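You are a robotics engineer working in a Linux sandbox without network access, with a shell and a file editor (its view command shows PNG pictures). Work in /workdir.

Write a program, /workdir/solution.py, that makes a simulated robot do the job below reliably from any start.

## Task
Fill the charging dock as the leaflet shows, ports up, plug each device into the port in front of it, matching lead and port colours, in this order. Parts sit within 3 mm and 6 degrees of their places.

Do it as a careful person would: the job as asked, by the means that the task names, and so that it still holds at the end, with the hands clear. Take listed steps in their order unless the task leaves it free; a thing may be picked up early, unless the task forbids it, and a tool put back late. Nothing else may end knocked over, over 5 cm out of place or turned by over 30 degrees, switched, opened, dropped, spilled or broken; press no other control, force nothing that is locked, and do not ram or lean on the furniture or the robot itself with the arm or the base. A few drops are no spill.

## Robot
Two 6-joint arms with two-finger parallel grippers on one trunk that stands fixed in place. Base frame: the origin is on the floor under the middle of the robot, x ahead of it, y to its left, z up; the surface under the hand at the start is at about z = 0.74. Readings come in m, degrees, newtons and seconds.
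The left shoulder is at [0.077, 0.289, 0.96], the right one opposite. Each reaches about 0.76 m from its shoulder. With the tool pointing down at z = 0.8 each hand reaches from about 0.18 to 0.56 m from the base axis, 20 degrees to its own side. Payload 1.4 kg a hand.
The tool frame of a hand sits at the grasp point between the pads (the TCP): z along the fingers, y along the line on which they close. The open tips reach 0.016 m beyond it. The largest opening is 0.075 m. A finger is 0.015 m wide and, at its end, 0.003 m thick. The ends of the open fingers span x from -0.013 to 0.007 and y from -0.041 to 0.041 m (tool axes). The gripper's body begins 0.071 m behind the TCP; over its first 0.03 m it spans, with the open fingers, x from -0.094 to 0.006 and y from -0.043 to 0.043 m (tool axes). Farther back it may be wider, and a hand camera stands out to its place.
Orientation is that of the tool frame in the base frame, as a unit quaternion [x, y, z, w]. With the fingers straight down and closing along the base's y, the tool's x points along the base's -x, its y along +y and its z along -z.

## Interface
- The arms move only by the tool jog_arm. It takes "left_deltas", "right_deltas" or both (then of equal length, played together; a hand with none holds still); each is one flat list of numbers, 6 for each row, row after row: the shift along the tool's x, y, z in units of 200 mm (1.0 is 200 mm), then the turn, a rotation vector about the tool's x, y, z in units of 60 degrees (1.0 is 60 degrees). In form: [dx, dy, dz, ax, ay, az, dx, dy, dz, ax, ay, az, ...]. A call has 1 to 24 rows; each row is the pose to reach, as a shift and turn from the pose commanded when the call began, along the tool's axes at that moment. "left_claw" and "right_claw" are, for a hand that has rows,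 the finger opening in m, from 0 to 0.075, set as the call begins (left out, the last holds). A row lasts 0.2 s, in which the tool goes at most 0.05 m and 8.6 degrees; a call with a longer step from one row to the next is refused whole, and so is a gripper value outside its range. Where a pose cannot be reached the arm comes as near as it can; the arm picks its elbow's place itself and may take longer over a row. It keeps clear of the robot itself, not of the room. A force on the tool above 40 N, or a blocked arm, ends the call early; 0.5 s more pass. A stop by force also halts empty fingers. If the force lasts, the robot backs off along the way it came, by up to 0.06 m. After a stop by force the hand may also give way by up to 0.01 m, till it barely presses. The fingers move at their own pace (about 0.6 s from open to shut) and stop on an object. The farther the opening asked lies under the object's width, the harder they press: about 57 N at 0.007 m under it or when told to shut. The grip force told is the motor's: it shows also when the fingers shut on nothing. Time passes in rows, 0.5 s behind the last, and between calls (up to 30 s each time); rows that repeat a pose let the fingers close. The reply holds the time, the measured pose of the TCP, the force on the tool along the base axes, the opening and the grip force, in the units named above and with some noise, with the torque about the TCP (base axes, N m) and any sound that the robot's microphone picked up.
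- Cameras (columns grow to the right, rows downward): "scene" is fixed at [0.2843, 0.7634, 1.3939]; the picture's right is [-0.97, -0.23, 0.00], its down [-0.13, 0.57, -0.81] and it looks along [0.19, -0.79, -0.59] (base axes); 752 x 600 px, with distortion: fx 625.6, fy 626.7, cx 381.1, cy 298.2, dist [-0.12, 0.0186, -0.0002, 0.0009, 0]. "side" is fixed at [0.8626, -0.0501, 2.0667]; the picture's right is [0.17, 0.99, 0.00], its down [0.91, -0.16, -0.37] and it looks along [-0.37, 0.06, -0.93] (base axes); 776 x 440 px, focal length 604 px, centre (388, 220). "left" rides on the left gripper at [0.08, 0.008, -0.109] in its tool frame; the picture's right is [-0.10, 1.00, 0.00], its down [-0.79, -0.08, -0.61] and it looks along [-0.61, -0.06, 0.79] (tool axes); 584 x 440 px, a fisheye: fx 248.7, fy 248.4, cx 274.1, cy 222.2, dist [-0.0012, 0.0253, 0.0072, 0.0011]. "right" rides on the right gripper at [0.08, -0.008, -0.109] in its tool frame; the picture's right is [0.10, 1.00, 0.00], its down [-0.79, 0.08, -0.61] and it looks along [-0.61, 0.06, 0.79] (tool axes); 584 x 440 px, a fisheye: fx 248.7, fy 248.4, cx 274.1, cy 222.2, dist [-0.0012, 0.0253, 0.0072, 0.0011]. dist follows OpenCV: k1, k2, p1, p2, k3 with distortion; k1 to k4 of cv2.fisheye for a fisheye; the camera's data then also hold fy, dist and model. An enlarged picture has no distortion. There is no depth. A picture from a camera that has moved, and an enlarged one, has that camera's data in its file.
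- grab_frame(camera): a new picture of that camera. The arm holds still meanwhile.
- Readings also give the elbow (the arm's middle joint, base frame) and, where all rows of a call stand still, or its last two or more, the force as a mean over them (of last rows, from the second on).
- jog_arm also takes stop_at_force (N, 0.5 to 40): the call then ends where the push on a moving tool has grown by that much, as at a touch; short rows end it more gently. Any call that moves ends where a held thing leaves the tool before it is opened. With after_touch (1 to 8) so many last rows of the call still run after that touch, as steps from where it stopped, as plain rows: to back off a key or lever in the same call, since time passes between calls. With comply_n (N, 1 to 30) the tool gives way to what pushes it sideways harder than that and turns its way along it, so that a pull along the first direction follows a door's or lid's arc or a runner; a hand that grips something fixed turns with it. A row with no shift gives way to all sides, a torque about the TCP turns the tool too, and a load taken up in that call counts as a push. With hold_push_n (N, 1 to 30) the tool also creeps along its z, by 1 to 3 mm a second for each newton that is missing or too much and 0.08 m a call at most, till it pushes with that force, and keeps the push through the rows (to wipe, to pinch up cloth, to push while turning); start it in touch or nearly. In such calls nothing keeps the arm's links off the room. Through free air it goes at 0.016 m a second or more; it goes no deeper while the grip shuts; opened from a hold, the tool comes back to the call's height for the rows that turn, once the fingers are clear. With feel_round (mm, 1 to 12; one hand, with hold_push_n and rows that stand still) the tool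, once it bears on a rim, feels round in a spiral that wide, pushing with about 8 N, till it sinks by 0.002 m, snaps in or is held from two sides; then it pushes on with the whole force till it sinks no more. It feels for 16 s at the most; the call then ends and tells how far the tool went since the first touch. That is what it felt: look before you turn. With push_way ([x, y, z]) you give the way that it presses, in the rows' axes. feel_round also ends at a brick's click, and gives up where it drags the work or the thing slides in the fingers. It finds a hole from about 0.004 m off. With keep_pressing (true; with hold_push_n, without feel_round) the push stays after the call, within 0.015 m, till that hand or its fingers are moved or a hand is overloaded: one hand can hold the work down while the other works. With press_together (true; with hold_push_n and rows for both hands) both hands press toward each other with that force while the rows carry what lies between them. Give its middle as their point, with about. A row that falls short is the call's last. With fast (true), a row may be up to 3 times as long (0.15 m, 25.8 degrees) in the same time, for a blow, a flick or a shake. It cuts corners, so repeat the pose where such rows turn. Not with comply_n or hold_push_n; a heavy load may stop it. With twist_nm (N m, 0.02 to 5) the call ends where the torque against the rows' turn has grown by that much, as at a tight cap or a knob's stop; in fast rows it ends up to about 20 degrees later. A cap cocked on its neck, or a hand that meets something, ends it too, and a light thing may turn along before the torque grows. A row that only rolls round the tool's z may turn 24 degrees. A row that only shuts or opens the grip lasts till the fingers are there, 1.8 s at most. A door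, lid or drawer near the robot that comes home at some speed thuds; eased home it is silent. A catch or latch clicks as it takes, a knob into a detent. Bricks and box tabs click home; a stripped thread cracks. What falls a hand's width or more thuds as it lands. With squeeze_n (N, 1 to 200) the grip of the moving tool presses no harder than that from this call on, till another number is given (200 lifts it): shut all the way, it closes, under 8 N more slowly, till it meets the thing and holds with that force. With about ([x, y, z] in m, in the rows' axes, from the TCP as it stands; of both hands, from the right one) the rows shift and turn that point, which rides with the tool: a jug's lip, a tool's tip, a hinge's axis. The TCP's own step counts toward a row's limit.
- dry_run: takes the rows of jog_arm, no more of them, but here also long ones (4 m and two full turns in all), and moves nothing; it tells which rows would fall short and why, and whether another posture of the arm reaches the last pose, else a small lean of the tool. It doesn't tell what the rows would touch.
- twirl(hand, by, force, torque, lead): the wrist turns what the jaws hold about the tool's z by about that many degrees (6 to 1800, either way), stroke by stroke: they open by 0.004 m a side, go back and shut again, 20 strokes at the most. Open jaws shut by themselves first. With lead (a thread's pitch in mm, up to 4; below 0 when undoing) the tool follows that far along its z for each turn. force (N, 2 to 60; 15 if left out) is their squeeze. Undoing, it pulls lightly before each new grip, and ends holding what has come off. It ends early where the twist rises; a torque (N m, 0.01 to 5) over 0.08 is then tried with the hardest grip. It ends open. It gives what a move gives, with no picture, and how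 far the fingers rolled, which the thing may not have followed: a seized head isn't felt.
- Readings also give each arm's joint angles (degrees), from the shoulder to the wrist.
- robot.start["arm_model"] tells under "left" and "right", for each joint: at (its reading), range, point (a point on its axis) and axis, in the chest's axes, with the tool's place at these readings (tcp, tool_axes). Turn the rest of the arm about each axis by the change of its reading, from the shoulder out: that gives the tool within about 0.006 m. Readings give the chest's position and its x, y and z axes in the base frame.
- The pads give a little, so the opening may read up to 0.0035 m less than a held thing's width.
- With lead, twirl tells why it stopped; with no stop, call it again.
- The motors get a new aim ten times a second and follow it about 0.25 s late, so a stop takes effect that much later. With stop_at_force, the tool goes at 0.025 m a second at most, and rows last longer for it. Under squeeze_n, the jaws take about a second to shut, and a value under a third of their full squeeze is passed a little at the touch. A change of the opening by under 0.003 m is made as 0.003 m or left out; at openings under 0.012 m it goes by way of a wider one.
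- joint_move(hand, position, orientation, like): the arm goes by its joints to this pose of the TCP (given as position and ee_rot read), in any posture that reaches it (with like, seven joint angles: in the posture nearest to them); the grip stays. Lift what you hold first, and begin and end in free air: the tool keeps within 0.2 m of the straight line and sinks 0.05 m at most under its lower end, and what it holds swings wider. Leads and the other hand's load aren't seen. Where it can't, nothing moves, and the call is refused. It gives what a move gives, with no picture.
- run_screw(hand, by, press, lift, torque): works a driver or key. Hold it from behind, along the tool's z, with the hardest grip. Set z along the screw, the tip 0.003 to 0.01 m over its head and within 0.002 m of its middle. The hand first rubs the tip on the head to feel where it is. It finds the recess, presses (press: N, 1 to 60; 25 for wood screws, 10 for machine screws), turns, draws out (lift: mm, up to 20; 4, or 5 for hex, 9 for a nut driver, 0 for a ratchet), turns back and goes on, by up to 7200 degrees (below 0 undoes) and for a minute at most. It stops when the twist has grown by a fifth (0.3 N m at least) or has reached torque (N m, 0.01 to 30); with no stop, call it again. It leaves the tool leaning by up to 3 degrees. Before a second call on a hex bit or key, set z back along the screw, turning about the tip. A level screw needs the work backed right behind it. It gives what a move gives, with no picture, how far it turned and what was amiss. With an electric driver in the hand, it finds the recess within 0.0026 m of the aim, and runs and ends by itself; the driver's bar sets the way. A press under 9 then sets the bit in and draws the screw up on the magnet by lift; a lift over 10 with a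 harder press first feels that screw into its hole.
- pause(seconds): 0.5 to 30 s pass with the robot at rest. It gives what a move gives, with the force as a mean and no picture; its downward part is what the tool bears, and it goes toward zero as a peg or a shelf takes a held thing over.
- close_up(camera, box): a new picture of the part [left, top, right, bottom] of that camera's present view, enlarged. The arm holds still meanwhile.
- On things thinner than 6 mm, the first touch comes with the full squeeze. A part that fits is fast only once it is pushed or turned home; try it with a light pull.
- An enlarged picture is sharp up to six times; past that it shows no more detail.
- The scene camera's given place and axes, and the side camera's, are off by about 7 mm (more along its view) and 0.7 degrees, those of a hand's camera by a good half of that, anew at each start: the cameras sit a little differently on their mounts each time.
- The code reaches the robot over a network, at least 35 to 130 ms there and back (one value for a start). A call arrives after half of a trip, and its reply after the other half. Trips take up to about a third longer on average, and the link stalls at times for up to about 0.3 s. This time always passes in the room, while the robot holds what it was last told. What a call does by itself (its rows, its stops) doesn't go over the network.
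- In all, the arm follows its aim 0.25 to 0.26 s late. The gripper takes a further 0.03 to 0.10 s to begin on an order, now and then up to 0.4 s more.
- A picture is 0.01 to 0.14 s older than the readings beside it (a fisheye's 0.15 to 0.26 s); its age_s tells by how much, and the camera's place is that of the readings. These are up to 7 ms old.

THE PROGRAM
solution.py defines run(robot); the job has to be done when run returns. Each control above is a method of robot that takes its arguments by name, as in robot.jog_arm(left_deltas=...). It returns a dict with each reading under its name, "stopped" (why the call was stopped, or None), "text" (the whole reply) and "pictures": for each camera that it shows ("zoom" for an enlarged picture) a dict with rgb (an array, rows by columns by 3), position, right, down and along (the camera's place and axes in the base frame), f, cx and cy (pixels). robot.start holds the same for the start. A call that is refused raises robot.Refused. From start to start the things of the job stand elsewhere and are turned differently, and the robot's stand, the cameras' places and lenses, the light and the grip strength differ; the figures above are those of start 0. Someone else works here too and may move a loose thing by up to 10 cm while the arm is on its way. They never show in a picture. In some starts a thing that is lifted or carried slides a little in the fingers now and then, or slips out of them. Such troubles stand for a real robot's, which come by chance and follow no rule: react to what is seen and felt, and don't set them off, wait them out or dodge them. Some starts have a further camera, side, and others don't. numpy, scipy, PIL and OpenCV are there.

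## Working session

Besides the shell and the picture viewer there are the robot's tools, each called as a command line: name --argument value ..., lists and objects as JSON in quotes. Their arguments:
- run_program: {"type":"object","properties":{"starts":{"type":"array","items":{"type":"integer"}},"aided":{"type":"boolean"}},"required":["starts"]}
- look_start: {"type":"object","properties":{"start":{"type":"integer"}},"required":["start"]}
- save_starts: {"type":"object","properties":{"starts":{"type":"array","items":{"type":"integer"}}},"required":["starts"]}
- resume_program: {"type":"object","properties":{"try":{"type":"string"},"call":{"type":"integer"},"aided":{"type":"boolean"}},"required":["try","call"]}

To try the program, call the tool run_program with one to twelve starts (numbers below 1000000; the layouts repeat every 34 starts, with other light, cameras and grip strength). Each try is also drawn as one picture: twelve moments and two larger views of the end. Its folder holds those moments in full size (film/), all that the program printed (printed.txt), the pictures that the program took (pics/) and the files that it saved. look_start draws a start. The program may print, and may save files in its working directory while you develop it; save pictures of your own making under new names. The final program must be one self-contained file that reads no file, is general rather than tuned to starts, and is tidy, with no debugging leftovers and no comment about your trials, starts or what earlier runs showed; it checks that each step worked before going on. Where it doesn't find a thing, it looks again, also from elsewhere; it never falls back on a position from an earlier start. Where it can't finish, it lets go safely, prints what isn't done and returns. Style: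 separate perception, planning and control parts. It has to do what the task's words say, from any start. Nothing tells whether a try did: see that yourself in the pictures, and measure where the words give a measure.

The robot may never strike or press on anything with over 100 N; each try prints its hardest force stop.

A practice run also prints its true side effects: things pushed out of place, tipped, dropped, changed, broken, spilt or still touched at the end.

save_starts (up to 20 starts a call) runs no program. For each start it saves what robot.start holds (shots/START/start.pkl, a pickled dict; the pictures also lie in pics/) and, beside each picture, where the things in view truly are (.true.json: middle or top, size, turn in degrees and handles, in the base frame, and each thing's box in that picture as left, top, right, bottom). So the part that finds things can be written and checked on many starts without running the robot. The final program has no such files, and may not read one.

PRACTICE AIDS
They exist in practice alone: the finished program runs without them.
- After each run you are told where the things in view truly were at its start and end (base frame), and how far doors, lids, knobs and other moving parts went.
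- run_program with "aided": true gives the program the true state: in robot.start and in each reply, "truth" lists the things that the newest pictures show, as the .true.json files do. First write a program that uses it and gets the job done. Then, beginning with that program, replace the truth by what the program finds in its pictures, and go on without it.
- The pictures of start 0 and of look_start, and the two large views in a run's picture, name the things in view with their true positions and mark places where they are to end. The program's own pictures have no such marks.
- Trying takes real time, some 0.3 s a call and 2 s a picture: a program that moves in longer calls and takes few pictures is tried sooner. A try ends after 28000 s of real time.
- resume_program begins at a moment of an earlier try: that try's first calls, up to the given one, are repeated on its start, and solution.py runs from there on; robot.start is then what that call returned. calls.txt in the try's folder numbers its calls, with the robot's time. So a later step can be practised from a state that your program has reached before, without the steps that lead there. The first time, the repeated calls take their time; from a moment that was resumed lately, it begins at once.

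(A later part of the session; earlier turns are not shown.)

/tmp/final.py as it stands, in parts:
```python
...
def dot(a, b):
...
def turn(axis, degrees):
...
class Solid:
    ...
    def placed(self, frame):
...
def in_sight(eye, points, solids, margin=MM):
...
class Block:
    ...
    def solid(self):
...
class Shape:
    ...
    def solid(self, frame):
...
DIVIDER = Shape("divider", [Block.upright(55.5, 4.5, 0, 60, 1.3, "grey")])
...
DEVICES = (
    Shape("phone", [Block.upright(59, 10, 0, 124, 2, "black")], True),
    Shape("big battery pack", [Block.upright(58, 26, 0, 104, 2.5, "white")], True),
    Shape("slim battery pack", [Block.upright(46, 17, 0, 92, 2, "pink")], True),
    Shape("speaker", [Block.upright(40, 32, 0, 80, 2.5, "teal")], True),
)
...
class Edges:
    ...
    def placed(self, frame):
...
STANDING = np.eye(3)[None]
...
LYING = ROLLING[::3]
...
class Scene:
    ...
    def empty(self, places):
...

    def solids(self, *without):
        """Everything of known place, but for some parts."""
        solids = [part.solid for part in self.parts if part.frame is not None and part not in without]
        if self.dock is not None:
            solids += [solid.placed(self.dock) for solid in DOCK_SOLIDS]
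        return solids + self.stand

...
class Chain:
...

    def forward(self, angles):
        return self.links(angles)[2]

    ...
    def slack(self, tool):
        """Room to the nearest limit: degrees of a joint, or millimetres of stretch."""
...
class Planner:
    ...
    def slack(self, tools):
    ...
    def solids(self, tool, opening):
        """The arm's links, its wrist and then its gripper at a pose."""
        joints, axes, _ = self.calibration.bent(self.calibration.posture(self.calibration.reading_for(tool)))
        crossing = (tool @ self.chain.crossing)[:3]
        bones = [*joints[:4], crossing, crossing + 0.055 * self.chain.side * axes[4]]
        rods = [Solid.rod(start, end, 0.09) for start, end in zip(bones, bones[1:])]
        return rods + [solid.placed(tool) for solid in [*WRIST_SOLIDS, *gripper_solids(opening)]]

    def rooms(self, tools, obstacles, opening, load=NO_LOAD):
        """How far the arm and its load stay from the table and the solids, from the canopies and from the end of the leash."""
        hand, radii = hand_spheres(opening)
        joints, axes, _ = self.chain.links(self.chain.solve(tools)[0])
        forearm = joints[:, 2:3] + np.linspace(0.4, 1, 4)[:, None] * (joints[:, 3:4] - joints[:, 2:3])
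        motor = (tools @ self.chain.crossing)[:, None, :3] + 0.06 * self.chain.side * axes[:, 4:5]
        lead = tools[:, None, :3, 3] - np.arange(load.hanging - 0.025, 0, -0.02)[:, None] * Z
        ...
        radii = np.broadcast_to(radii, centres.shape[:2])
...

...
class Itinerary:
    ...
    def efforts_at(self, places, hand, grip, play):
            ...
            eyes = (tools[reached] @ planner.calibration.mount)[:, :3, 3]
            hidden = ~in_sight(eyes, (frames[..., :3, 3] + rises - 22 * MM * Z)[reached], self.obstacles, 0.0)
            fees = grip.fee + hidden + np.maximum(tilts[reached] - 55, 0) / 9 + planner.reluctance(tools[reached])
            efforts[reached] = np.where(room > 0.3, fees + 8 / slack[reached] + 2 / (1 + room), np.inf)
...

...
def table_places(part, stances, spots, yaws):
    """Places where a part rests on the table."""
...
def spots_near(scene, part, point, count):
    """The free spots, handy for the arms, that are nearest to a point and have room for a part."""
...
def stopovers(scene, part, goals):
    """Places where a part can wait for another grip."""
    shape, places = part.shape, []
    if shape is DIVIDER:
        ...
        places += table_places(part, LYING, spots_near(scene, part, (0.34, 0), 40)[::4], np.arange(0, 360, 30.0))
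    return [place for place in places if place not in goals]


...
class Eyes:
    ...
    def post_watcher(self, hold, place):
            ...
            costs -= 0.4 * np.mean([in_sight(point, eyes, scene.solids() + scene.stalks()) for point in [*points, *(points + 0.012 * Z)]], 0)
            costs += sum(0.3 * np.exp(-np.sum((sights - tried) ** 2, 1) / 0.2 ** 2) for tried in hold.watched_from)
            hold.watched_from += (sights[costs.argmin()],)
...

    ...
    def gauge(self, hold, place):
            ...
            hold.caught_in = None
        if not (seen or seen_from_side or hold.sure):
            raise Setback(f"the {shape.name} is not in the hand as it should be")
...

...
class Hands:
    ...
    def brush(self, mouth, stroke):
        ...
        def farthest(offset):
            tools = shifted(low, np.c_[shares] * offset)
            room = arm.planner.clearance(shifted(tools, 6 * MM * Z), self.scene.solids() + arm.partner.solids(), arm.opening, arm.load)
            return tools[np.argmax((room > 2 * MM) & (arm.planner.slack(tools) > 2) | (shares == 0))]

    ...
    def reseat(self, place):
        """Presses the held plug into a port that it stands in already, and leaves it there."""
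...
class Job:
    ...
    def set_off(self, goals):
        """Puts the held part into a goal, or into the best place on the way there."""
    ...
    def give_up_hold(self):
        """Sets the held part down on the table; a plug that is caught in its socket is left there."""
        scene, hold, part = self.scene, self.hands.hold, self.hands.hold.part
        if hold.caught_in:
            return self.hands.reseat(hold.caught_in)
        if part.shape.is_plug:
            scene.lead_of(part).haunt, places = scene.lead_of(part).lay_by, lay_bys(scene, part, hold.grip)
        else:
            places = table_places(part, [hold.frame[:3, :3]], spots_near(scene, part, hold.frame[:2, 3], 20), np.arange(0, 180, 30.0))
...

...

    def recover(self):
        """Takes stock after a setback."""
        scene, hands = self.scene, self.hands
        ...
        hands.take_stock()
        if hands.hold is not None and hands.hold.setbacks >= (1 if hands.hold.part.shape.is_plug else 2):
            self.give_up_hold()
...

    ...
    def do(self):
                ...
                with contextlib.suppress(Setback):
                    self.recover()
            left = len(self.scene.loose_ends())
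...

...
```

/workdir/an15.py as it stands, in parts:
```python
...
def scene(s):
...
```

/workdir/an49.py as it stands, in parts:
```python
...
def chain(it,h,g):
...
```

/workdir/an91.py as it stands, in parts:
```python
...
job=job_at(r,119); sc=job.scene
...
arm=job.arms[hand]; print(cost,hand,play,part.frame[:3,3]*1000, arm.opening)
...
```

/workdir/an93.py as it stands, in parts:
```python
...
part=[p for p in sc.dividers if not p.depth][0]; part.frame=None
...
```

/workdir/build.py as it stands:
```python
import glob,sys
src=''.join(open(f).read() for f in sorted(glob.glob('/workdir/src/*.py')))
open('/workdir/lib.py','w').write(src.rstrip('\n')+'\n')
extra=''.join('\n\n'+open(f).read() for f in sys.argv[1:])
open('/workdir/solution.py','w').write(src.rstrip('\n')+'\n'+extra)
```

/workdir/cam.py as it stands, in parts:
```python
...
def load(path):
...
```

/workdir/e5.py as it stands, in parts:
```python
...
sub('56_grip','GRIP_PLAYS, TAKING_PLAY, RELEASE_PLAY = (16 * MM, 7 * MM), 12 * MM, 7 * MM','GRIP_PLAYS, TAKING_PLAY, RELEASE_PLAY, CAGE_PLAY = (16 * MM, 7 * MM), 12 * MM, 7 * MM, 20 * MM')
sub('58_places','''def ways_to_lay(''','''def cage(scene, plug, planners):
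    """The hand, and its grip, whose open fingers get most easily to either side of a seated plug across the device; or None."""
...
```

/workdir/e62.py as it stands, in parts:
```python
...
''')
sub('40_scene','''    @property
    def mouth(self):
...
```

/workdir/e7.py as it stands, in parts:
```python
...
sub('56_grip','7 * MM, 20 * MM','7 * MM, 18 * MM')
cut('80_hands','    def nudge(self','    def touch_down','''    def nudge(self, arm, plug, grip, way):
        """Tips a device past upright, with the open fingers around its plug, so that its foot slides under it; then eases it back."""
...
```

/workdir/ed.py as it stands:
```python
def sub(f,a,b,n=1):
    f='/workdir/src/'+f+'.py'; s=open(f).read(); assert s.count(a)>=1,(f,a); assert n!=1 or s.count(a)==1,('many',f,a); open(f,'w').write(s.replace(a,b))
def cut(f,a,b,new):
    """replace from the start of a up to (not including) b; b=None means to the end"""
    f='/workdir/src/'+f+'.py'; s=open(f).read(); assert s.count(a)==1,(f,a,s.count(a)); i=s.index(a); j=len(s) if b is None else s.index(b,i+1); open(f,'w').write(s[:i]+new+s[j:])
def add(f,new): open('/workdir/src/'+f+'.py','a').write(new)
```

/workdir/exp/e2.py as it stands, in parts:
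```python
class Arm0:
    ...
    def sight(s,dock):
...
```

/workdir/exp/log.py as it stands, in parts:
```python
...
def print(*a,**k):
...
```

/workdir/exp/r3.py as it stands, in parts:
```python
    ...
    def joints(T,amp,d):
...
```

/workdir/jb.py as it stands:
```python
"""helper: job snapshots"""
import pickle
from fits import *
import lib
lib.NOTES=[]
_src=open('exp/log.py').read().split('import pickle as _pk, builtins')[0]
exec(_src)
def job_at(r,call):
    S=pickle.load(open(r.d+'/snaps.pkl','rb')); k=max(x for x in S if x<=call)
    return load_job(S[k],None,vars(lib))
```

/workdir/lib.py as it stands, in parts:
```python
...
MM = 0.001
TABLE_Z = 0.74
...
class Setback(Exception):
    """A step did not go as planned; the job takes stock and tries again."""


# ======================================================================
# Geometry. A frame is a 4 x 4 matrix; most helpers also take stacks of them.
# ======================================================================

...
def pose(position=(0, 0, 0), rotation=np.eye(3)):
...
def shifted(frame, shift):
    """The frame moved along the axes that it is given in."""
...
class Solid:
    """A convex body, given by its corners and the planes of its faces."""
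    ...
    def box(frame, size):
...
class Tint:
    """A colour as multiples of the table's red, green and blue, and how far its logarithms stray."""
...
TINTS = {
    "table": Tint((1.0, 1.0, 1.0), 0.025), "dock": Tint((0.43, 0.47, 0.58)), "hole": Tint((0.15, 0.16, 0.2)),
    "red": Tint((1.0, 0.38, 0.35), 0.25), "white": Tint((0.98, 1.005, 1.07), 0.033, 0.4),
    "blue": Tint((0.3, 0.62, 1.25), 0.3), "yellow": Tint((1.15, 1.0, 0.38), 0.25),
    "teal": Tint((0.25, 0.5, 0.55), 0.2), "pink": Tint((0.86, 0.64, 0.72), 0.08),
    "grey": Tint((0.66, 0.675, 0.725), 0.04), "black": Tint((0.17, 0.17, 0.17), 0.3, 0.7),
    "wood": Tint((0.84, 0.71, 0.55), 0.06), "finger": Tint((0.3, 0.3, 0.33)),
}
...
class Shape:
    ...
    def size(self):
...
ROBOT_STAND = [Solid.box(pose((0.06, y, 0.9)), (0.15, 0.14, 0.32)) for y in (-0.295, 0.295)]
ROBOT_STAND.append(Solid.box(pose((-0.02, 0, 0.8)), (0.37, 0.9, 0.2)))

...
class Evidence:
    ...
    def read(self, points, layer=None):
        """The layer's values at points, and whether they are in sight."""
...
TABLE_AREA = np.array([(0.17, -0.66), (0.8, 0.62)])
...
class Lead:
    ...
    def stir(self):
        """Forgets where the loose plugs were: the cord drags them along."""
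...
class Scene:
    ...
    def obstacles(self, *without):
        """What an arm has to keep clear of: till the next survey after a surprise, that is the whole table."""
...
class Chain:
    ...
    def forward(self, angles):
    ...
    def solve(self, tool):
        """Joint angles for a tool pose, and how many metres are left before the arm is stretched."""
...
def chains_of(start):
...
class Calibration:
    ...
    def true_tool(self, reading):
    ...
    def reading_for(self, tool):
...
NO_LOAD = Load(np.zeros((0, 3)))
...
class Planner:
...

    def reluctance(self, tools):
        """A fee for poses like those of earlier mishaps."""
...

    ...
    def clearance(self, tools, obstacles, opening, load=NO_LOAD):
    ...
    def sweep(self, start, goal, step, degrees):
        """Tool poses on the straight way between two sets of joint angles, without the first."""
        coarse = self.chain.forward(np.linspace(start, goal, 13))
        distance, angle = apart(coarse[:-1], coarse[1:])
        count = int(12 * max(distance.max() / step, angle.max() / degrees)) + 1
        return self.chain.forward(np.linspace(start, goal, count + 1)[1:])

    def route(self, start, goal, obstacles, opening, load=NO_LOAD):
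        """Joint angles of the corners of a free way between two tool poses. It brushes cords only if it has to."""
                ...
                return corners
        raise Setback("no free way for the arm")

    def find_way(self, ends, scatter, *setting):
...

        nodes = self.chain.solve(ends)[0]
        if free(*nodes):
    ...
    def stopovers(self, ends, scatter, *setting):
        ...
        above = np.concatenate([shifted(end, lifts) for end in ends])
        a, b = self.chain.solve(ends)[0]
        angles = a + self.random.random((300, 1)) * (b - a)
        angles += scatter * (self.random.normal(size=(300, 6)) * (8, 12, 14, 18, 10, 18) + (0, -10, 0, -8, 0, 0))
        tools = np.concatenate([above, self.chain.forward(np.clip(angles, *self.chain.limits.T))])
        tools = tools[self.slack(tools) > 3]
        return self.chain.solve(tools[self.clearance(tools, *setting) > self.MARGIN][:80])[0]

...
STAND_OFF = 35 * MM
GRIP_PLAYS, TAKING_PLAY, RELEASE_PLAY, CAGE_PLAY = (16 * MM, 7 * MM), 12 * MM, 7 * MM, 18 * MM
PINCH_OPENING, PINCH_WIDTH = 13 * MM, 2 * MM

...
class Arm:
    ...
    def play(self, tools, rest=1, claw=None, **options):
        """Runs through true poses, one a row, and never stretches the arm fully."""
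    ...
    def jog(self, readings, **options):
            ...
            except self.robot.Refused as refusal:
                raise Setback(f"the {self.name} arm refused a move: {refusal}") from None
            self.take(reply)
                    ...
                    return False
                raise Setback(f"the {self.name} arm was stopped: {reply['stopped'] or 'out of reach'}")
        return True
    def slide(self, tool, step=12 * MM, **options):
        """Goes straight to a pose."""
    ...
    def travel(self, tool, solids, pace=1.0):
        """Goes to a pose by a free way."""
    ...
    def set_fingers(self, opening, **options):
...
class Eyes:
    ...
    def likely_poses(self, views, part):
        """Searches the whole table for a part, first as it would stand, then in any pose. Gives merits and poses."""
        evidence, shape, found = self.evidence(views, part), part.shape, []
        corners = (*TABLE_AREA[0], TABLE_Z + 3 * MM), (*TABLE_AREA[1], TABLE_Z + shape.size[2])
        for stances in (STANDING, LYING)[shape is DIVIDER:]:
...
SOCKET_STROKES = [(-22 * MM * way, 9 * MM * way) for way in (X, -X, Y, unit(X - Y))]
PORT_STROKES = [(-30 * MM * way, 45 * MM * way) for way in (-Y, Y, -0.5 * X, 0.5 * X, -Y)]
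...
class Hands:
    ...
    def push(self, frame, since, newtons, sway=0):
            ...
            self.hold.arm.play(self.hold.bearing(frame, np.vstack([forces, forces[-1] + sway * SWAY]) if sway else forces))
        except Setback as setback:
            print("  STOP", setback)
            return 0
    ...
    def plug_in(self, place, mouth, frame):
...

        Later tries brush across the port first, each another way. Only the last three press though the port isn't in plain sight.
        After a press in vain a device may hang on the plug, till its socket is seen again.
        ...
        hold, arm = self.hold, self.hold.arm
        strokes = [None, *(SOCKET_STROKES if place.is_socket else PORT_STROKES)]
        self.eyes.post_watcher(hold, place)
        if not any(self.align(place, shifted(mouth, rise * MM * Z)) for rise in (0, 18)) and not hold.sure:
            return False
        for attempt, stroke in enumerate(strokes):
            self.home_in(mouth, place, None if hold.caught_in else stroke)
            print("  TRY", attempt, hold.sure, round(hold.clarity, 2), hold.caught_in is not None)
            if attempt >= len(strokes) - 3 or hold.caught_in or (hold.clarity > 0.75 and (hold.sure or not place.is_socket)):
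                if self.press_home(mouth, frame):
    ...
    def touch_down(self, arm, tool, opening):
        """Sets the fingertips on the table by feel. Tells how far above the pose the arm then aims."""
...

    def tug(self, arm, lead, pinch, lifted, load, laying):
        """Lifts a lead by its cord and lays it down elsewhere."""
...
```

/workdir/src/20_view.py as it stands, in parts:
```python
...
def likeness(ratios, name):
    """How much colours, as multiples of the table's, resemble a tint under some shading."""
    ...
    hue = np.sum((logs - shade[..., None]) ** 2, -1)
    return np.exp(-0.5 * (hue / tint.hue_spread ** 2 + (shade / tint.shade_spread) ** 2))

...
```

```bash
cd /workdir; cat > /tmp/e1.py <<'E'
from ed import *
# 1 pinch
cut('80_hands','    def tug(self, arm, lead, pinch, lifted, load, laying):',None,'''    def pinch(self, arm, tool):
        """Takes a cord lightly and lifts it a little. So light a grip may be reported as lost: the squeeze tells whether it holds."""
        self.touch_down(arm, tool, PINCH_OPENING)
        for goal, claw in (arm.aim, PINCH_WIDTH), (shifted(tool, 6 * MM * Z), None), (shifted(tool, 20 * MM * Z), None):
            with contextlib.suppress(Stop):
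                arm.slide(goal, 5 * MM, rest=3, claw=claw)
            print("  pinched", arm.opening * 1000, arm.squeeze)
        return arm.squeeze > 3

    def tug(self, arm, lead, pinch, lifted, load, laying):
        """Lifts a lead by its cord and lays it down elsewhere."""
        held = self.pinch(arm, pinch)
        lead.stir()
        try:
            if not held:
                raise Setback(f"the fingers missed the {lead.colour} lead")
            lead.tugs += 1
            arm.load, lead.haunt = load, lead.waiting_spot - 0.02 * lead.outward
            arm.slide(lifted)
            arm.travel(laying[0], self.scene.obstacles(), pace=0.5)
            arm.play(np.concatenate([laying[[0] * 6], laying]))
            print("  laid", arm.opening * 1000, arm.squeeze)
        finally:
            arm.load = NO_LOAD
            arm.set_fingers(PINCH_OPENING)
            arm.slide(shifted(arm.aim, STAND_OFF * Z))
''')
sub('56_grip','PINCH_OPENING, PINCH_WIDTH = 13 * MM, 2 * MM','PINCH_OPENING, PINCH_WIDTH = 13 * MM, 1.7 * MM')
sub('00_head','''    """A step did not go as planned; the job takes stock and tries again."""
''','''    """A step did not go as planned; the job takes stock and tries again."""


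class Stop(Setback):
    """An arm's move was refused or cut short."""
''')
sub('70_arm','raise Setback(f"the {self.name} arm refused','raise Stop(f"the {self.name} arm refused')
sub('70_arm','raise Setback(f"the {self.name} arm was stopped','raise Stop(f"the {self.name} arm was stopped')
sub('80_hands','''        except Setback as setback:
            print("  STOP", setback)''','''        except Stop as setback:
            print("  STOP", setback)''')
# 2 calibrated joints
sub('54_plan','''    def reluctance(self, tools):''','''    def angles_for(self, tools):
        return self.chain.solve(self.calibration.reading_for(tools))[0]

    def tools_at(self, angles):
        return self.calibration.true_tool(self.chain.forward(angles))

    def reluctance(self, tools):''')
sub('54_plan','coarse = self.chain.forward(np.linspace(start, goal, 13))','coarse = self.tools_at(np.linspace(start, goal, 13))')
sub('54_plan','return self.chain.forward(np.linspace(start, goal, count + 1)[1:])','return self.tools_at(np.linspace(start, goal, count + 1)[1:])')
sub('54_plan','nodes = self.chain.solve(ends)[0]','nodes = self.angles_for(ends)')
sub('54_plan','a, b = self.chain.solve(ends)[0]','a, b = self.angles_for(ends)')
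sub('54_plan','self.chain.forward(np.clip(angles, *self.chain.limits.T))','self.tools_at(np.clip(angles, *self.chain.limits.T))')
sub('54_plan','return self.chain.solve(tools[self.clearance(tools, *setting) > self.MARGIN][:80])[0]','''tools = tools[self.clearance(tools, *setting) > self.MARGIN]
        return self.angles_for(tools[:80])''')
sub('54_plan','''        raise Setback("no free way for the arm")''','''        self.mishaps.append(goal)
        raise Setback("no free way for the arm")''')
# 3 post
sub('10_parts','ROBOT_STAND.append(Solid.box(pose((-0.02, 0, 0.8)), (0.37, 0.9, 0.2)))','ROBOT_STAND += [Solid.box(pose((-0.02, 0, 0.8)), (0.37, 0.9, 0.2)), Solid.box(pose((-0.1, 0, 1.3)), (0.16, 0.2, 1.0))]')
# 7
sub('80_hands','if attempt >= len(strokes) - 3 or','if attempt >= 2 or')
sub('80_hands','''Later tries brush across the port first, each another way. Only the last three press though the port isn't in plain sight.''','''Later tries brush across the port first, each another way. The first two press only if the port is in plain sight.''')
sub('80_hands','''        strokes = [None, *(SOCKET_STROKES if place.is_socket else PORT_STROKES)]
''','')
sub('80_hands','enumerate(strokes):','enumerate([None, *(SOCKET_STROKES if place.is_socket else PORT_STROKES)]):')
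E
python3 - <<'E'
import sys; sys.path.insert(0,'/workdir'); exec(open('/tmp/e1.py').read())
E
grep -n "solids(.*)\[" src/*.py; grep -n "except Setback" clean.py; python3 - <<'E'
import pickle,numpy as np
from lib import *
np.set_printoptions(suppress=True,precision=3,linewidth=200)
log=pickle.load(open('runs/048_start82/log.pkl','rb'))[0]
m=log[0][2]['arm_model']['right']; print(np.array(m['point'])); print(np.array(m['axis'])); print(m['at'],m['range'])
ch=chains_of(log[0][2])['right']; print(ch.zero,ch.lengths,ch.crossing)
E
```

```text
src/56_grip.py:222:            if all(planner.clearance(tool[None], other.solids(other_tool, 0.0)[:5], 0.0)[0] > Planner.MARGIN
src/72_eyes.py:415:        view.blockers = hold.arm.partner.solids()[-len(rig):]
7:    out.append(l.replace('except Setback as setback:','except Setback:') if 'KEEP' not in l else l.replace('  # KEEP',''))
[[ 0.06  -0.3   -0.041]
 [ 0.075 -0.313  0.   ]
 [ 0.075 -0.313  0.   ]
 [ 0.091 -0.326  0.263]
 [ 0.283 -0.484  0.309]
 [ 0.314 -0.509  0.235]
 [ 0.283 -0.484  0.2  ]]
[[ 0.     0.     1.   ]
 [ 0.636  0.772  0.   ]
 [ 0.     0.     0.   ]
 [ 0.636  0.772  0.   ]
 [ 0.636  0.772  0.   ]
 [-0.772  0.636 -0.006]
 [-0.001 -0.011 -1.   ]]
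[-39.5, 4.47, 0.0, 88.81, 86.39, 90.53, -39.38] [[-148.0, 173.0], [-88.0, 118.0], [0.0, 0.0], [2.0, 175.0], [-88.0, 88.0], [2.0, 178.0], [-118.0, 118.0]]
[  0.003   0.     13.762 -13.758  89.997  -0.012] [0.02  0.264 0.252 0.074] [-0.044  0.    -0.166  1.   ]
```

```bash
cd /workdir; cat > /tmp/e2.py <<'E'
from ed import *
sub('50_kin','''    def forward(self, angles):''','''    def crook(self, points, axes):
        """Where the forearm, which first stands off from the elbow, turns toward the wrist."""
        forearm = (points[..., 3:4, :] - points[..., 2:3, :]) * np.cos(np.radians(self.zero[2]))
        return points[..., 3, :] - dot(turn(axes[..., 2, :], self.zero[2]), forearm)

    def forward(self, angles):''')
sub('54_plan','bones = [*joints[:4], crossing,','bones = [*joints[:3], self.chain.crook(joints, axes), joints[3], crossing,')
sub('54_plan','forearm = joints[:, 2:3] + np.linspace(0.4, 1, 4)[:, None] * (joints[:, 3:4] - joints[:, 2:3])','forearm = np.linspace(self.chain.crook(joints, axes), joints[:, 3], 6, axis=1)[:, 2:]')
sub('56_grip','other.solids(other_tool, 0.0)[:5]','other.solids(other_tool, 0.0)[:6]')
sub('72_eyes','''            costs += sum(0.3 *''','''            costs -= 8 * arm.planner.clearance(tools, [solid.placed(pose(y * Y)) for solid in holder for y in (-0.03, 0.03)], arm.opening)
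            costs += sum(0.3 *''')
sub('80_hands','''            room = arm.planner.clearance(shifted(tools, 6 * MM * Z), self.scene.solids() + arm.partner.solids(), arm.opening, arm.load)
            return tools[np.argmax((room > 2 * MM) & (arm.planner.slack(tools) > 2) | (shares == 0))]''','''            free = arm.planner.clearance(shifted(tools, 6 * MM * Z), self.scene.solids(), arm.opening, arm.load) > 2 * MM
            free &= (arm.planner.clearance(tools, arm.partner.solids(), arm.opening) > 12 * MM) & (arm.planner.slack(tools) > 2)
            return tools[np.argmax(free | (shares == 0))]''')
# retry after a stop
sub('90_job','''    def recover(self):
        """Takes stock after a setback."""''','''    def recover(self, setback):
        """Takes stock after a setback. A held part gets one more try in the same grip; a plug only if the arm was at fault."""''')
sub('90_job','''        if hands.hold is not None and hands.hold.setbacks >= (1 if hands.hold.part.shape.is_plug else 2):''','''        if hands.hold is not None and (hands.hold.setbacks > 1 or (hands.hold.part.shape.is_plug and not isinstance(setback, Stop))):''')
sub('90_job','''            except Setback as setback:
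                print("SETBACK", setback)''','''            except Setback as setback:  # KEEP
                print("SETBACK", setback)''')
sub('90_job','self.recover()','self.recover(setback)')
# 5 blind
sub('56_grip','''            hidden = ~in_sight(eyes, (frames[..., :3, 3] + rises - 22 * MM * Z)[reached], self.obstacles, 0.0)
            fees = grip.fee + hidden +''','''            mouth_and_hand = np.array([frames[..., :3, 3] + rises - 22 * MM * Z, tools[..., :3, 3]])[:, reached]
            hidden = (1, 8) @ ~in_sight(eyes, mouth_and_hand, self.obstacles, 0.0)
            fees = grip.fee + hidden +''')
sub('72_eyes','if not (seen or seen_from_side or hold.sure):','if fit.count >= 15 and not (seen or seen_from_side or hold.sure):')
# 6 dividers
sub('40_scene','''    def solids(self, *without):''','''    def room_in_rack(self, shape):
        """The rack's empty slots that take a part."""
        return self.empty({DEVICES[0]: self.rack_slots[:1], DIVIDER: self.rack_slots[1:]}.get(shape, []))

    def solids(self, *without):''')
cut('58_places','    shape, places = part.shape, []','    return [place for place in places if place not in goals]','''    shape, places = part.shape, scene.room_in_rack(part.shape)
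    if shape is DIVIDER:
        places += scene.empty(scene.slots)
    elif shape in DEVICES[1:]:
        places = table_places(part, STANDING, spots_near(scene, part, (0.34, 0), 45), np.arange(0, 180, 45.0))
    if not part.standing:
        places += table_places(part, LYING[shape is DIVIDER:], spots_near(scene, part, (0.34, 0), 40)[::4], np.arange(0, 360, 30.0))
''')
sub('90_job','''        """Sets the held part down on the table; a plug that is caught in its socket is left there."""''','''        """Puts the held part back in the rack or else on the table; a plug that is caught in its socket is left there."""''')
sub('90_job','''            return self.hands.reseat(hold.caught_in)
''','''            return self.hands.reseat(hold.caught_in)
        if hold.setbacks < 3 and scene.room_in_rack(part.shape):
            return self.set_off(scene.room_in_rack(part.shape))
''')
E
python3 - <<'E'
import sys; sys.path.insert(0,'/workdir'); exec(open('/tmp/e2.py').read())
E
sed -i "s/l.replace('except Setback as setback:','except Setback:')/l.replace(' as setback:',':')/" clean.py
python3 build.py exp/log.py; python3 clean.py /tmp/final.py; cat an93.py; grep -n "TINTS\[" src/*.py; grep -n "likeness(" src/*.py | cut -c1-170
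```

```text
undefined set()
3287 lines; longest 145
from jb import *
r=Run('048_start83'); job=job_at(r,660); sc=job.scene
part=[p for p in sc.dividers if not p.depth][0]; part.frame=None
views=[r.view(c) for c in (649,651,654,656,661,663,666,668,671,672)]
ev=job.eyes.evidence(views,part); T=np.array([0.365,0.082,0.7445])
ims=[];lay=[]
for e in ev:
    v=e.view; px=v.project(T[None])[0]; val,seen=e.read(T[None])
    print(v.call,px,val,seen,v.sample(px[None])/v.table, v.sample(v.project(T[None]+(0,0.06,0)))/v.table)
    if v.shows(px[None])[0] and v.call in (649,661,663,671,672):
        im=draw(v,T[None],r=2); ims.append(label(im,v.call)); lay.append(np.repeat((e.layer*255).astype(np.uint8)[...,None],3,2))
tile(ims[:4]+lay[:4],'pics/a.png',4,430)
print(lib.blobs(DIVIDER,ev,(*TABLE_AREA[0],TABLE_Z+3*MM),(*TABLE_AREA[1],TABLE_Z+0.06),20)*1000)
src/20_view.py:116:    tint = TINTS[name]
src/20_view.py:143:        contrast = np.subtract(TINTS[outside].ratios, TINTS[inside].ratios) if outside else np.zeros(3)
src/20_view.py:24:            bare = likeness(colours / self.table, "table") > 0.5
src/20_view.py:114:def likeness(ratios, name):
src/20_view.py:212:        like = np.pad(likeness(profile[own] / view.table, name), ((0, 0), (3, 3)), "edge")
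src/30_dock.py:35:    layers = {name: likeness(ratios, name) * shown for name in ("red", "blue", "yellow")}
src/30_dock.py:37:    layers["dock"] = likeness(ratios, "dock") * shown
src/34_search.py:23:        own = likeness(ratios, tint)
src/34_search.py:24:        self.layer = (own / (own + likeness(ratios, "table") + 0.12)).astype(np.float32)
src/34_search.py:33:            depth[likeness(coarse, veil) > 0.25 + likeness(coarse, "table")] = 0
src/36_fit.py:52:    return float(np.mean(likeness(ratios, block.tint) > 0.08 + likeness(ratios, "table"))) if len(ratios) else 0.0
src/38_leads.py:46:        own, table = likeness(ratios, colour), likeness(ratios, "table")
src/38_leads.py:47:        anything = np.max([likeness(ratios, name) for name in (*COLOURS, "black")], 0)
src/38_leads.py:81:    return np.sum(plain & (likeness(ratios, colour) > np.maximum(likeness(ratios, "dock"), 0.05))) / max(plain.sum(), 50)
src/40_scene.py:283:        other = np.max([likeness(ratios, name) for name in (*COLOURS, "black")], 0)
src/40_scene.py:284:        bare = view.sample(view.project(self.cells), (other < 0.1 + 1.5 * likeness(ratios, "table")).astype(np.float32))
```

```bash
cd /workdir; cat > /tmp/e3.py <<'E'
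from ed import *
sub('20_view','''    return np.exp(-0.5 * (hue / tint.hue_spread ** 2 + (shade / tint.shade_spread) ** 2))''','''    plain = np.exp(-0.5 * (hue / tint.hue_spread ** 2 + (shade / tint.shade_spread) ** 2))
    return np.maximum(plain, likeness(ratios, f"shining {name}")) if f"shining {name}" in TINTS else plain''')
sub('10_parts','''    "grey": Tint((0.66, 0.675, 0.725), 0.04), "black": Tint((0.17, 0.17, 0.17), 0.3, 0.7),
    "wood": Tint((0.84, 0.71, 0.55), 0.06), "finger": Tint((0.3, 0.3, 0.33)),''','''    "grey": Tint((0.66, 0.675, 0.725), 0.04), "shining grey": Tint((1.08, 1.14, 1.32), 0.04, 0.2),
    "black": Tint((0.17, 0.17, 0.17), 0.3, 0.7), "wood": Tint((0.84, 0.71, 0.55), 0.06), "finger": Tint((0.3, 0.3, 0.33)),''')
E
python3 - <<'E'
import sys; sys.path.insert(0,'/workdir'); exec(open('/tmp/e3.py').read())
E
python3 build.py exp/log.py; cat >> an93.py <<'E'
job.eyes.likely_poses(views,part)
E
time python3 an93.py; cat >> an91.py <<'E'
import time; t=time.time(); print(arm.planner.route(arm.aim,goalp,obs,arm.opening), time.time()-t)
E
python3 an91.py
```

```text
649 [331.17  70.78] [0.89] [ True] [[1.01 1.06 1.23]] [[1.   1.01 1.02]]
651 [-10000. -10000.] [0.] [False] [[0. 0. 0.]] [[0. 0. 0.]]
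654 [-10000. -10000.] [0.] [False] [[0. 0. 0.]] [[0. 0. 0.]]
656 [-10000. -10000.] [0.] [False] [[0. 0. 0.]] [[0. 0. 0.]]
661 [331.58 161.56] [0.89] [ True] [[1.11 1.17 1.36]] [[1.08 1.09 1.1 ]]
663 [367.44 -32.36] [0.] [False] [[0. 0. 0.]] [[1.07 1.07 1.09]]
666 [-10000. -10000.] [0.] [False] [[0. 0. 0.]] [[0. 0. 0.]]
668 [-10000. -10000.] [0.] [False] [[0. 0. 0.]] [[0. 0. 0.]]
671 [177.21 329.27] [0.89] [ True] [[1.08 1.14 1.31]] [[1.   1.01 1.02]]
672 [447.85 247.28] [0.87] [ True] [[1.17 1.26 1.46]] [[1.06 1.09 1.1 ]]
[[ 674.  -366.   743. ]
 [ 796.5  -19.5  753.5]
 [ 796.5  -16.   795.5]
 [ 751.   274.5  743. ]
 [ 709.  -362.5  743. ]
 [ 761.5  103.   750. ]
 [ 796.5  285.   774.5]
 [ 796.5   40.   743. ]
 [ 796.5  131.   743. ]
 [ 793.   120.5  785. ]
 [ 796.5  201.   771. ]
 [ 726.5  215.   781.5]
 [ 716.   239.5  799. ]
 [ 352.    75.   743. ]
 [ 352.    78.5  743. ]
 [ 348.5   78.5  743. ]
 [ 362.5   71.5  743. ]
 [ 362.5   71.5  746.5]
 [ 362.5   75.   743. ]
 [ 359.    75.   743. ]]
find divider [(np.float64(1.01), array([391.14,  68.32, 742.12])), (np.float64(0.96), array([348.04,  53.05, 744.75])), (np.float64(0.93), array([390.42,  65.29, 745.85]))]
7.265865376692014 1 0.016 [393.3 151.6 745. ] 0.0199
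start [ 240. -520.  990.] (array([-49.7,   3. ,  98.3,  69.3,  86.6, -19.5]), np.float64(0.13420123938312467)) 16.242747042838303
goal [361.1 163.4 816.9] [ 68.1  82.7  13.8  81.2 143.   87. ] -3.6067031969186925 16.57379660655295 (array([ 67.1,  67.6,  42.9,  66.5, 142.9,  84.5]), np.float64(0.01657379660655295))
[[32.  32.  32. ]
 [ 7.7 32.  32. ]]
(np.float64(0.003669560570550849), np.float64(0.0014784868799635788)) 20.28911827095503
partner [240.9 522.2 992.1]
[[-50.5   7.7  93.   71.8  88.  -20.9]
 [ 67.   66.6  39.1  71.2 142.9  84.4]
 [ 67.1  67.6  42.9  66.5 142.9  84.5]] 2.334812879562378
real	0m11.571s
user	0m11.139s
sys	0m0.441s
```

View /workdir/pics/a.png

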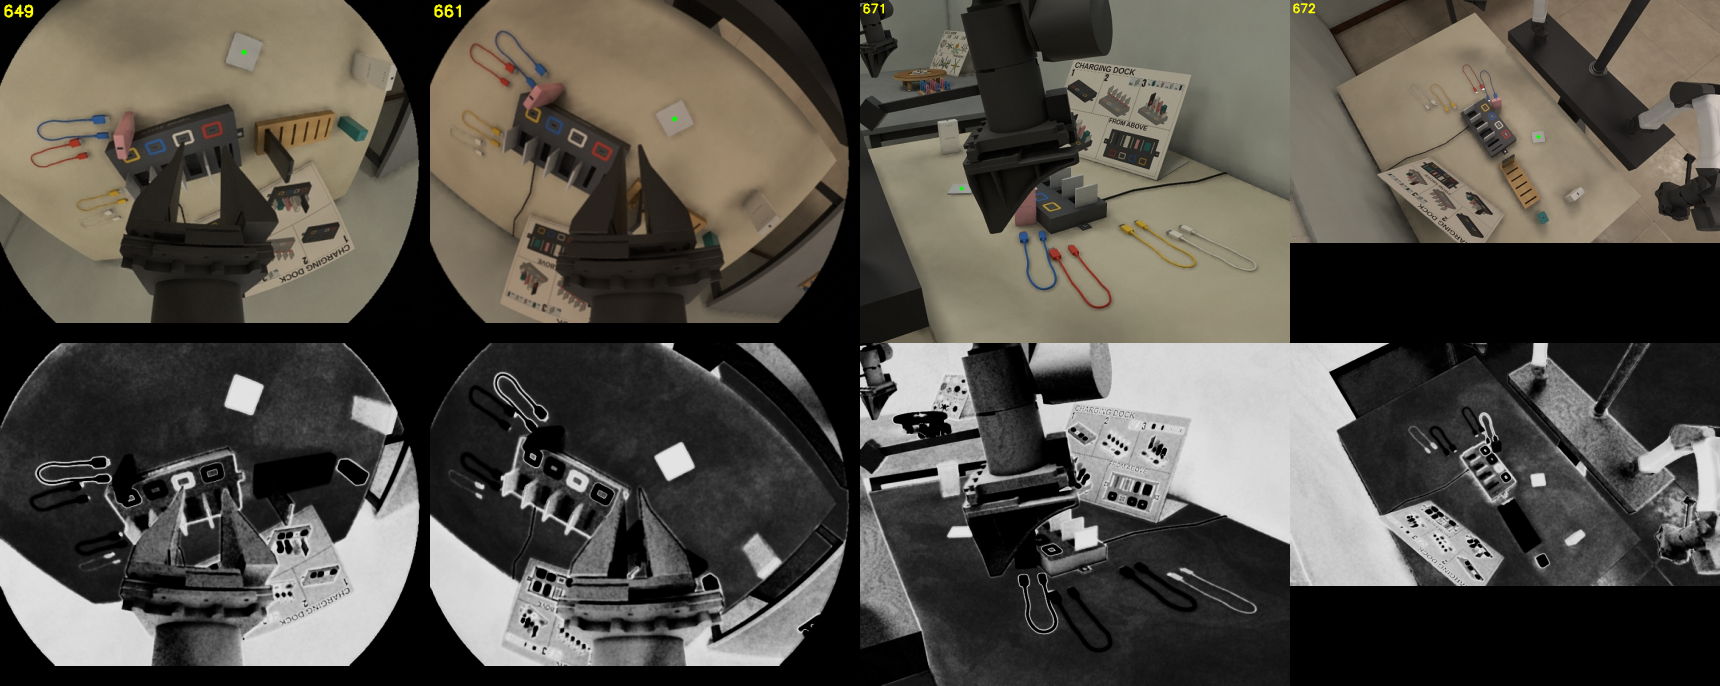

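```bash
cd /workdir; cat > /tmp/e4.py <<'E'
from ed import *
sub('72_eyes','''        """Searches the whole table for a part,''','''        """Searches all of the table that is within reach for a part,''')
sub('72_eyes','(*TABLE_AREA[1], TABLE_Z + shape.size[2])','(0.69, TABLE_AREA[1, 1], TABLE_Z + shape.size[2])')
E
python3 - <<'E'
import sys; sys.path.insert(0,'/workdir'); exec(open('/tmp/e4.py').read())
E
python3 build.py exp/log.py; cat exp/log.py; grep -n "WATCH" runs/048_start85/out.txt | head -8; python3 - <<'E'
import pickle
S=pickle.load(open('/workdir/runs/048_start85/snaps.pkl','rb')); print(sorted(S))
import glob,json
import numpy as np
xs=[]
for f in glob.glob('/workdir/shots/*/pics/*.true.json'):
    d=json.load(open(f))
    for t in (d if isinstance(d,list) else d.get('things',[])):
        p=t.get('middle') or t.get('top')
        if p and ('batt' in t['name'] or 'speak' in t['name'] or 'phone' in t['name']): xs.append(p[0])
print(len(xs),np.sort(xs)[-10:] if xs else d)
E
```

```text
import pickle as _pk, io as _io, zlib as _zl, base64 as _b64
def _shapes(g): return {s.name:s for s in (g['DIVIDER'],g['RACK'],*g['DEVICES'],*g['WIDE_PLUGS'],*g['NARROW_PLUGS'])}
def dump_job(job,g):
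    class P(_pk.Pickler):
        def persistent_id(s,o):
            n=type(o).__name__
            if n=='_Rec': return ('robot',)
            if n=='Shape': return ('shape',o.name)
            if isinstance(o,type) and g.get(o.__name__) is o: return ('class',o.__name__)
            if o is job.scene.cells: return ('cells',)
            if n=='ndarray' and o.ndim==3 and o.size>300000: return ('zeros',o.shape,o.dtype.str)
            if n=='Generator': return ('rng',)
    f=_io.BytesIO(); P(f,2).dump(job); return _b64.b85encode(_zl.compress(f.getvalue(),9)).decode()
def load_job(text,robot,g):
    class Un(_pk.Unpickler):
        def persistent_load(s,p):
            if p[0]=='robot': return robot
            if p[0]=='shape': return _shapes(g)[p[1]]
            if p[0]=='class': return g[p[1]]
            if p[0]=='cells': return g['Scene']().cells
            if p[0]=='rng': return np.random.default_rng(1)
            return np.zeros(p[1],p[2])
    return Un(_io.BytesIO(_zl.decompress(_b64.b85decode(text)))).load()
import pickle as _pk, builtins as _b, io as _io, traceback as _tb, time as _tm
class _Rec:
    def __init__(s, robot):
        s._r=robot; s.start=robot.start; s.Refused=robot.Refused; s.log=[('start',{},s._strip(robot.start))]
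    def _strip(s,r):
        d={k:v for k,v in r.items() if k!='pictures'}
        d['pictures']={k:{a:b for a,b in v.items() if a!='rgb'} for k,v in r.get('pictures',{}).items()}
        return d
    def __getattr__(s,name):
        if name.startswith('_'): raise AttributeError(name)
        f=getattr(s._r,name)
        def call(**kw):
            if _tm.time()-_T0>_LIMIT: raise KeyboardInterrupt
            try: r=f(**kw)
            except s.Refused as e:
                s.log.append((name,kw,{'refused':str(e)})); raise
            s.log.append((name,kw,s._strip(r))); return r
        return call
_run=run
_out=_io.StringIO()
_rec=None
def print(*a,**k):
    _b.print(f'[{len(_rec.log)-1 if _rec else 0}]',*a,**k,file=_out)
NOTES=[]
_VIEWS={}
_vinit=View.__init__
def _vi(self,picture,table=None):
    _vinit(self,picture,table); self.call=len(_rec.log)-1
    if self.call:
        for k,v in _VIEWS.items():
            if not isinstance(v,tuple) and k<self.call-60: _VIEWS[k]=_vpack(v)
        _VIEWS[self.call]=self
def _vpack(v): return (v.frame,v.table,[(s.corners,s.normals,s.offsets) for s in v.blockers])
View.__init__=_vi
_SNAPS={}
def SNAP(job): _SNAPS[len(_rec.log)-1]=dump_job(job,globals())
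def _snapped(f):
    def g(self,*a,**k):
        if _rec and len(_rec.log)-1 not in _SNAPS: SNAP(self)
        return f(self,*a,**k)
    return g
for _n in ('advance','connect','set_off','rearrange'):
    if hasattr(Job,_n): setattr(Job,_n,_snapped(getattr(Job,_n)))
U=np.r_[[1000]*3,[57.3]*3]
_T0=_tm.time(); _LIMIT=6600
_work=Job.work
def _w(self):
    try: _work(self)
    except Setback: raise
    except Exception:
        _tb.print_exc(file=_out); raise Setback('BUG')
Job.work=_w
def run(robot):
    global _rec,_T0
    _T0=_tm.time()
    np.set_printoptions(linewidth=200,suppress=True,precision=2)
    _rec=_Rec(robot); t0=_tm.time()
    try: _run(_rec)
    except BaseException:
        _tb.print_exc(limit=-3,file=_out)
    finally:
        print('real',int(_tm.time()-t0),'cpu',int(_tm.process_time()))
        _pk.dump((_rec.log,NOTES,{k:v if isinstance(v,tuple) else _vpack(v) for k,v in _VIEWS.items()}),open('log.pkl','wb'))
        _pk.dump(_SNAPS,open('snaps.pkl','wb'))
        open('out.txt','w').write(_out.getvalue())
        _b.print(_out.getvalue()[-250:])
456:[1056]   WATCH 91 58 [ 0.03 -0.85  0.52] -0.38
495:[1120]   WATCH 64 63 [-0.19 -0.84  0.51] -0.37
537:[1213]   WATCH 153 64 [-0.33  0.79  0.52] -0.39
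570:[1240]   WATCH 213 40 [-0.62  0.64  0.45] -0.33
592:[1286]   WATCH 42 30 [-0.21  0.83  0.51] -0.37
610:[1299]   WATCH 87 15 [0.18 0.85 0.49] -0.36
652:[1361]   WATCH 26 26 [-0.16 -0.85  0.51] -0.36
691:[1445]   WATCH 59 35 [-0.18  0.83  0.53] -0.37
[264, 273, 293, 301, 328, 338, 433, 442, 470, 477, 509, 519, 538, 546, 562, 571, 590, 600, 619, 636, 651, 652, 734, 754, 816, 824, 897, 903, 980, 986, 1005, 1041, 1054, 1094, 1108, 1118, 1142, 1163, 1202, 1212, 1255, 1269, 1275, 1285, 1337, 1346, 1358, 1381, 1398, 1434, 1443, 1490, 1510, 1546, 1553, 1562, 1574, 1588, 1636, 1667, 1719, 1734, 1748, 1771, 1809, 1812, 1820, 1990, 2000, 2013, 2040, 2119, 2127]
0 {'time_s': 0.0, 'things': [{'name': 'dock divider', 'centre': [0.431, 0.242, 0.775], 'size': [0.005, 0.056, 0.06], 'yaw': -85.0, 'tilt': 0, 'foot_top_z': [0.745, 0.805], 'box': [179, 182, 199, 220]}, {'name': 'dock divider', 'centre': [0.435, 0.206, 0.775], 'size': [0.005, 0.056, 0.06], 'yaw': -85.0, 'tilt': 0, 'foot_top_z': [0.745, 0.805], 'box': [161, 184, 183, 222]}, {'name': 'dock divider', 'centre': [0.438, 0.17, 0.775], 'size': [0.005, 0.056, 0.06], 'yaw': -85.0, 'tilt': 0, 'foot_top_z': [0.745, 0.805], 'box': [146, 185, 167, 223]}, {'name': 'dock divider', 'centre': [0.441, 0.134, 0.775], 'size': [0.005, 0.056, 0.06], 'yaw': -85.0, 'tilt': 0, 'foot_top_z': [0.745, 0.805], 'box': [131, 187, 152, 224]}, {'name': 'dock divider', 'centre': [0.445, 0.098, 0.775], 'size': [0.005, 0.056, 0.06], 'yaw': -85.0, 'tilt': 0, 'foot_top_z': [0.745, 0.805], 'box': [117, 189, 138, 224]}, {'name': 'small phone', 'centre': [0.448, 0.063, 0.807], 'size': [0.01, 0.059, 0.124], 'yaw': -85.0, 'tilt': 0, 'foot_top_z': [0.745, 0.869], 'box': [86, 191, 126, 247]}, {'name': 'big battery pack', 'centre': [0.635, -0.023, 0.792], 'size': [0.026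, 0.058, 0.104], 'yaw': -164.0, 'tilt': 0, 'foot_top_z': [0.74, 0.844], 'box': [99, 252, 138, 292]}, {'name': 'slim battery pack', 'centre': [0.565, 0.109, 0.786], 'size': [0.017, 0.046, 0.092], 'yaw': 21.0, 'tilt': 0, 'foot_top_z': [0.74, 0.832], 'box': [133, 235, 168, 272]}, {'name': 'pocket speaker', 'centre': [0.561, 0.257, 0.78], 'size': [0.032, 0.04, 0.08], 'yaw': -28.0, 'tilt': 0, 'foot_top_z': [0.74, 0.82], 'box': [212, 235, 226, 274]}, {'name': 'short red lead', 'centre': [0.411, -0.364, 0.742], 'corners': [[0.454, -0.296, 0.744], [0.418, -0.284, 0.744], [0.377, -0.419, 0.742], [0.405, -0.428, 0.742]], 'top_z': 0.744, 'box': [7, 178, 40, 206]}, {'name': 'wide red plug', 'centre': [0.425, -0.264, 0.744], 'size': [0.017, 0.009, 0.035], 'yaw': -19.0, 'tilt': 90, 'foot_top_z': [0.74, 0.749], 'box': [34, 189, 46, 199]}, {'name': 'narrow red plug', 'centre': [0.461, -0.277, 0.744], 'size': [0.013, 0.008, 0.032], 'yaw': -19.0, 'tilt': 90, 'foot_top_z': [0.74, 0.748], 'box': [38, 202, 47, 209]}, {'name': 'short white lead', 'centre': [0.765, -0.38, 0.742], 'corners': [[0.791, -0.442, 0.742], [0.766, -0.3, 0.744], [0.729, -0.308, 0.744], [0.767, -0.448, 0.742]], 'top_z': 0.744, 'box': [59, 267, 82, 281]}, {'name': 'wide white plug', 'centre': [0.724, -0.287, 0.744], 'size': [0.017, 0.009, 0.035], 'yaw': 13.0, 'tilt': 90, 'foot_top_z': [0.74, 0.749], 'box': [75, 267, 84, 273]}, {'name': 'narrow white plug', 'centre': [0.761, -0.28, 0.744], 'size': [0.013, 0.008, 0.032], 'yaw': 13.0, 'tilt': 90, 'foot_top_z': [0.74, 0.748], 'box': [82, 275, 89, 280]}, {'name': 'short blue lead', 'centre': [0.576, -0.403, 0.742], 'corners': [[0.624, -0.447, 0.742], [0.548, -0.327, 0.744], [0.517, -0.349, 0.744], [0.603, -0.463, 0.742]], 'top_z': 0.744, 'box': [34, 223, 48, 246]}]}
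```

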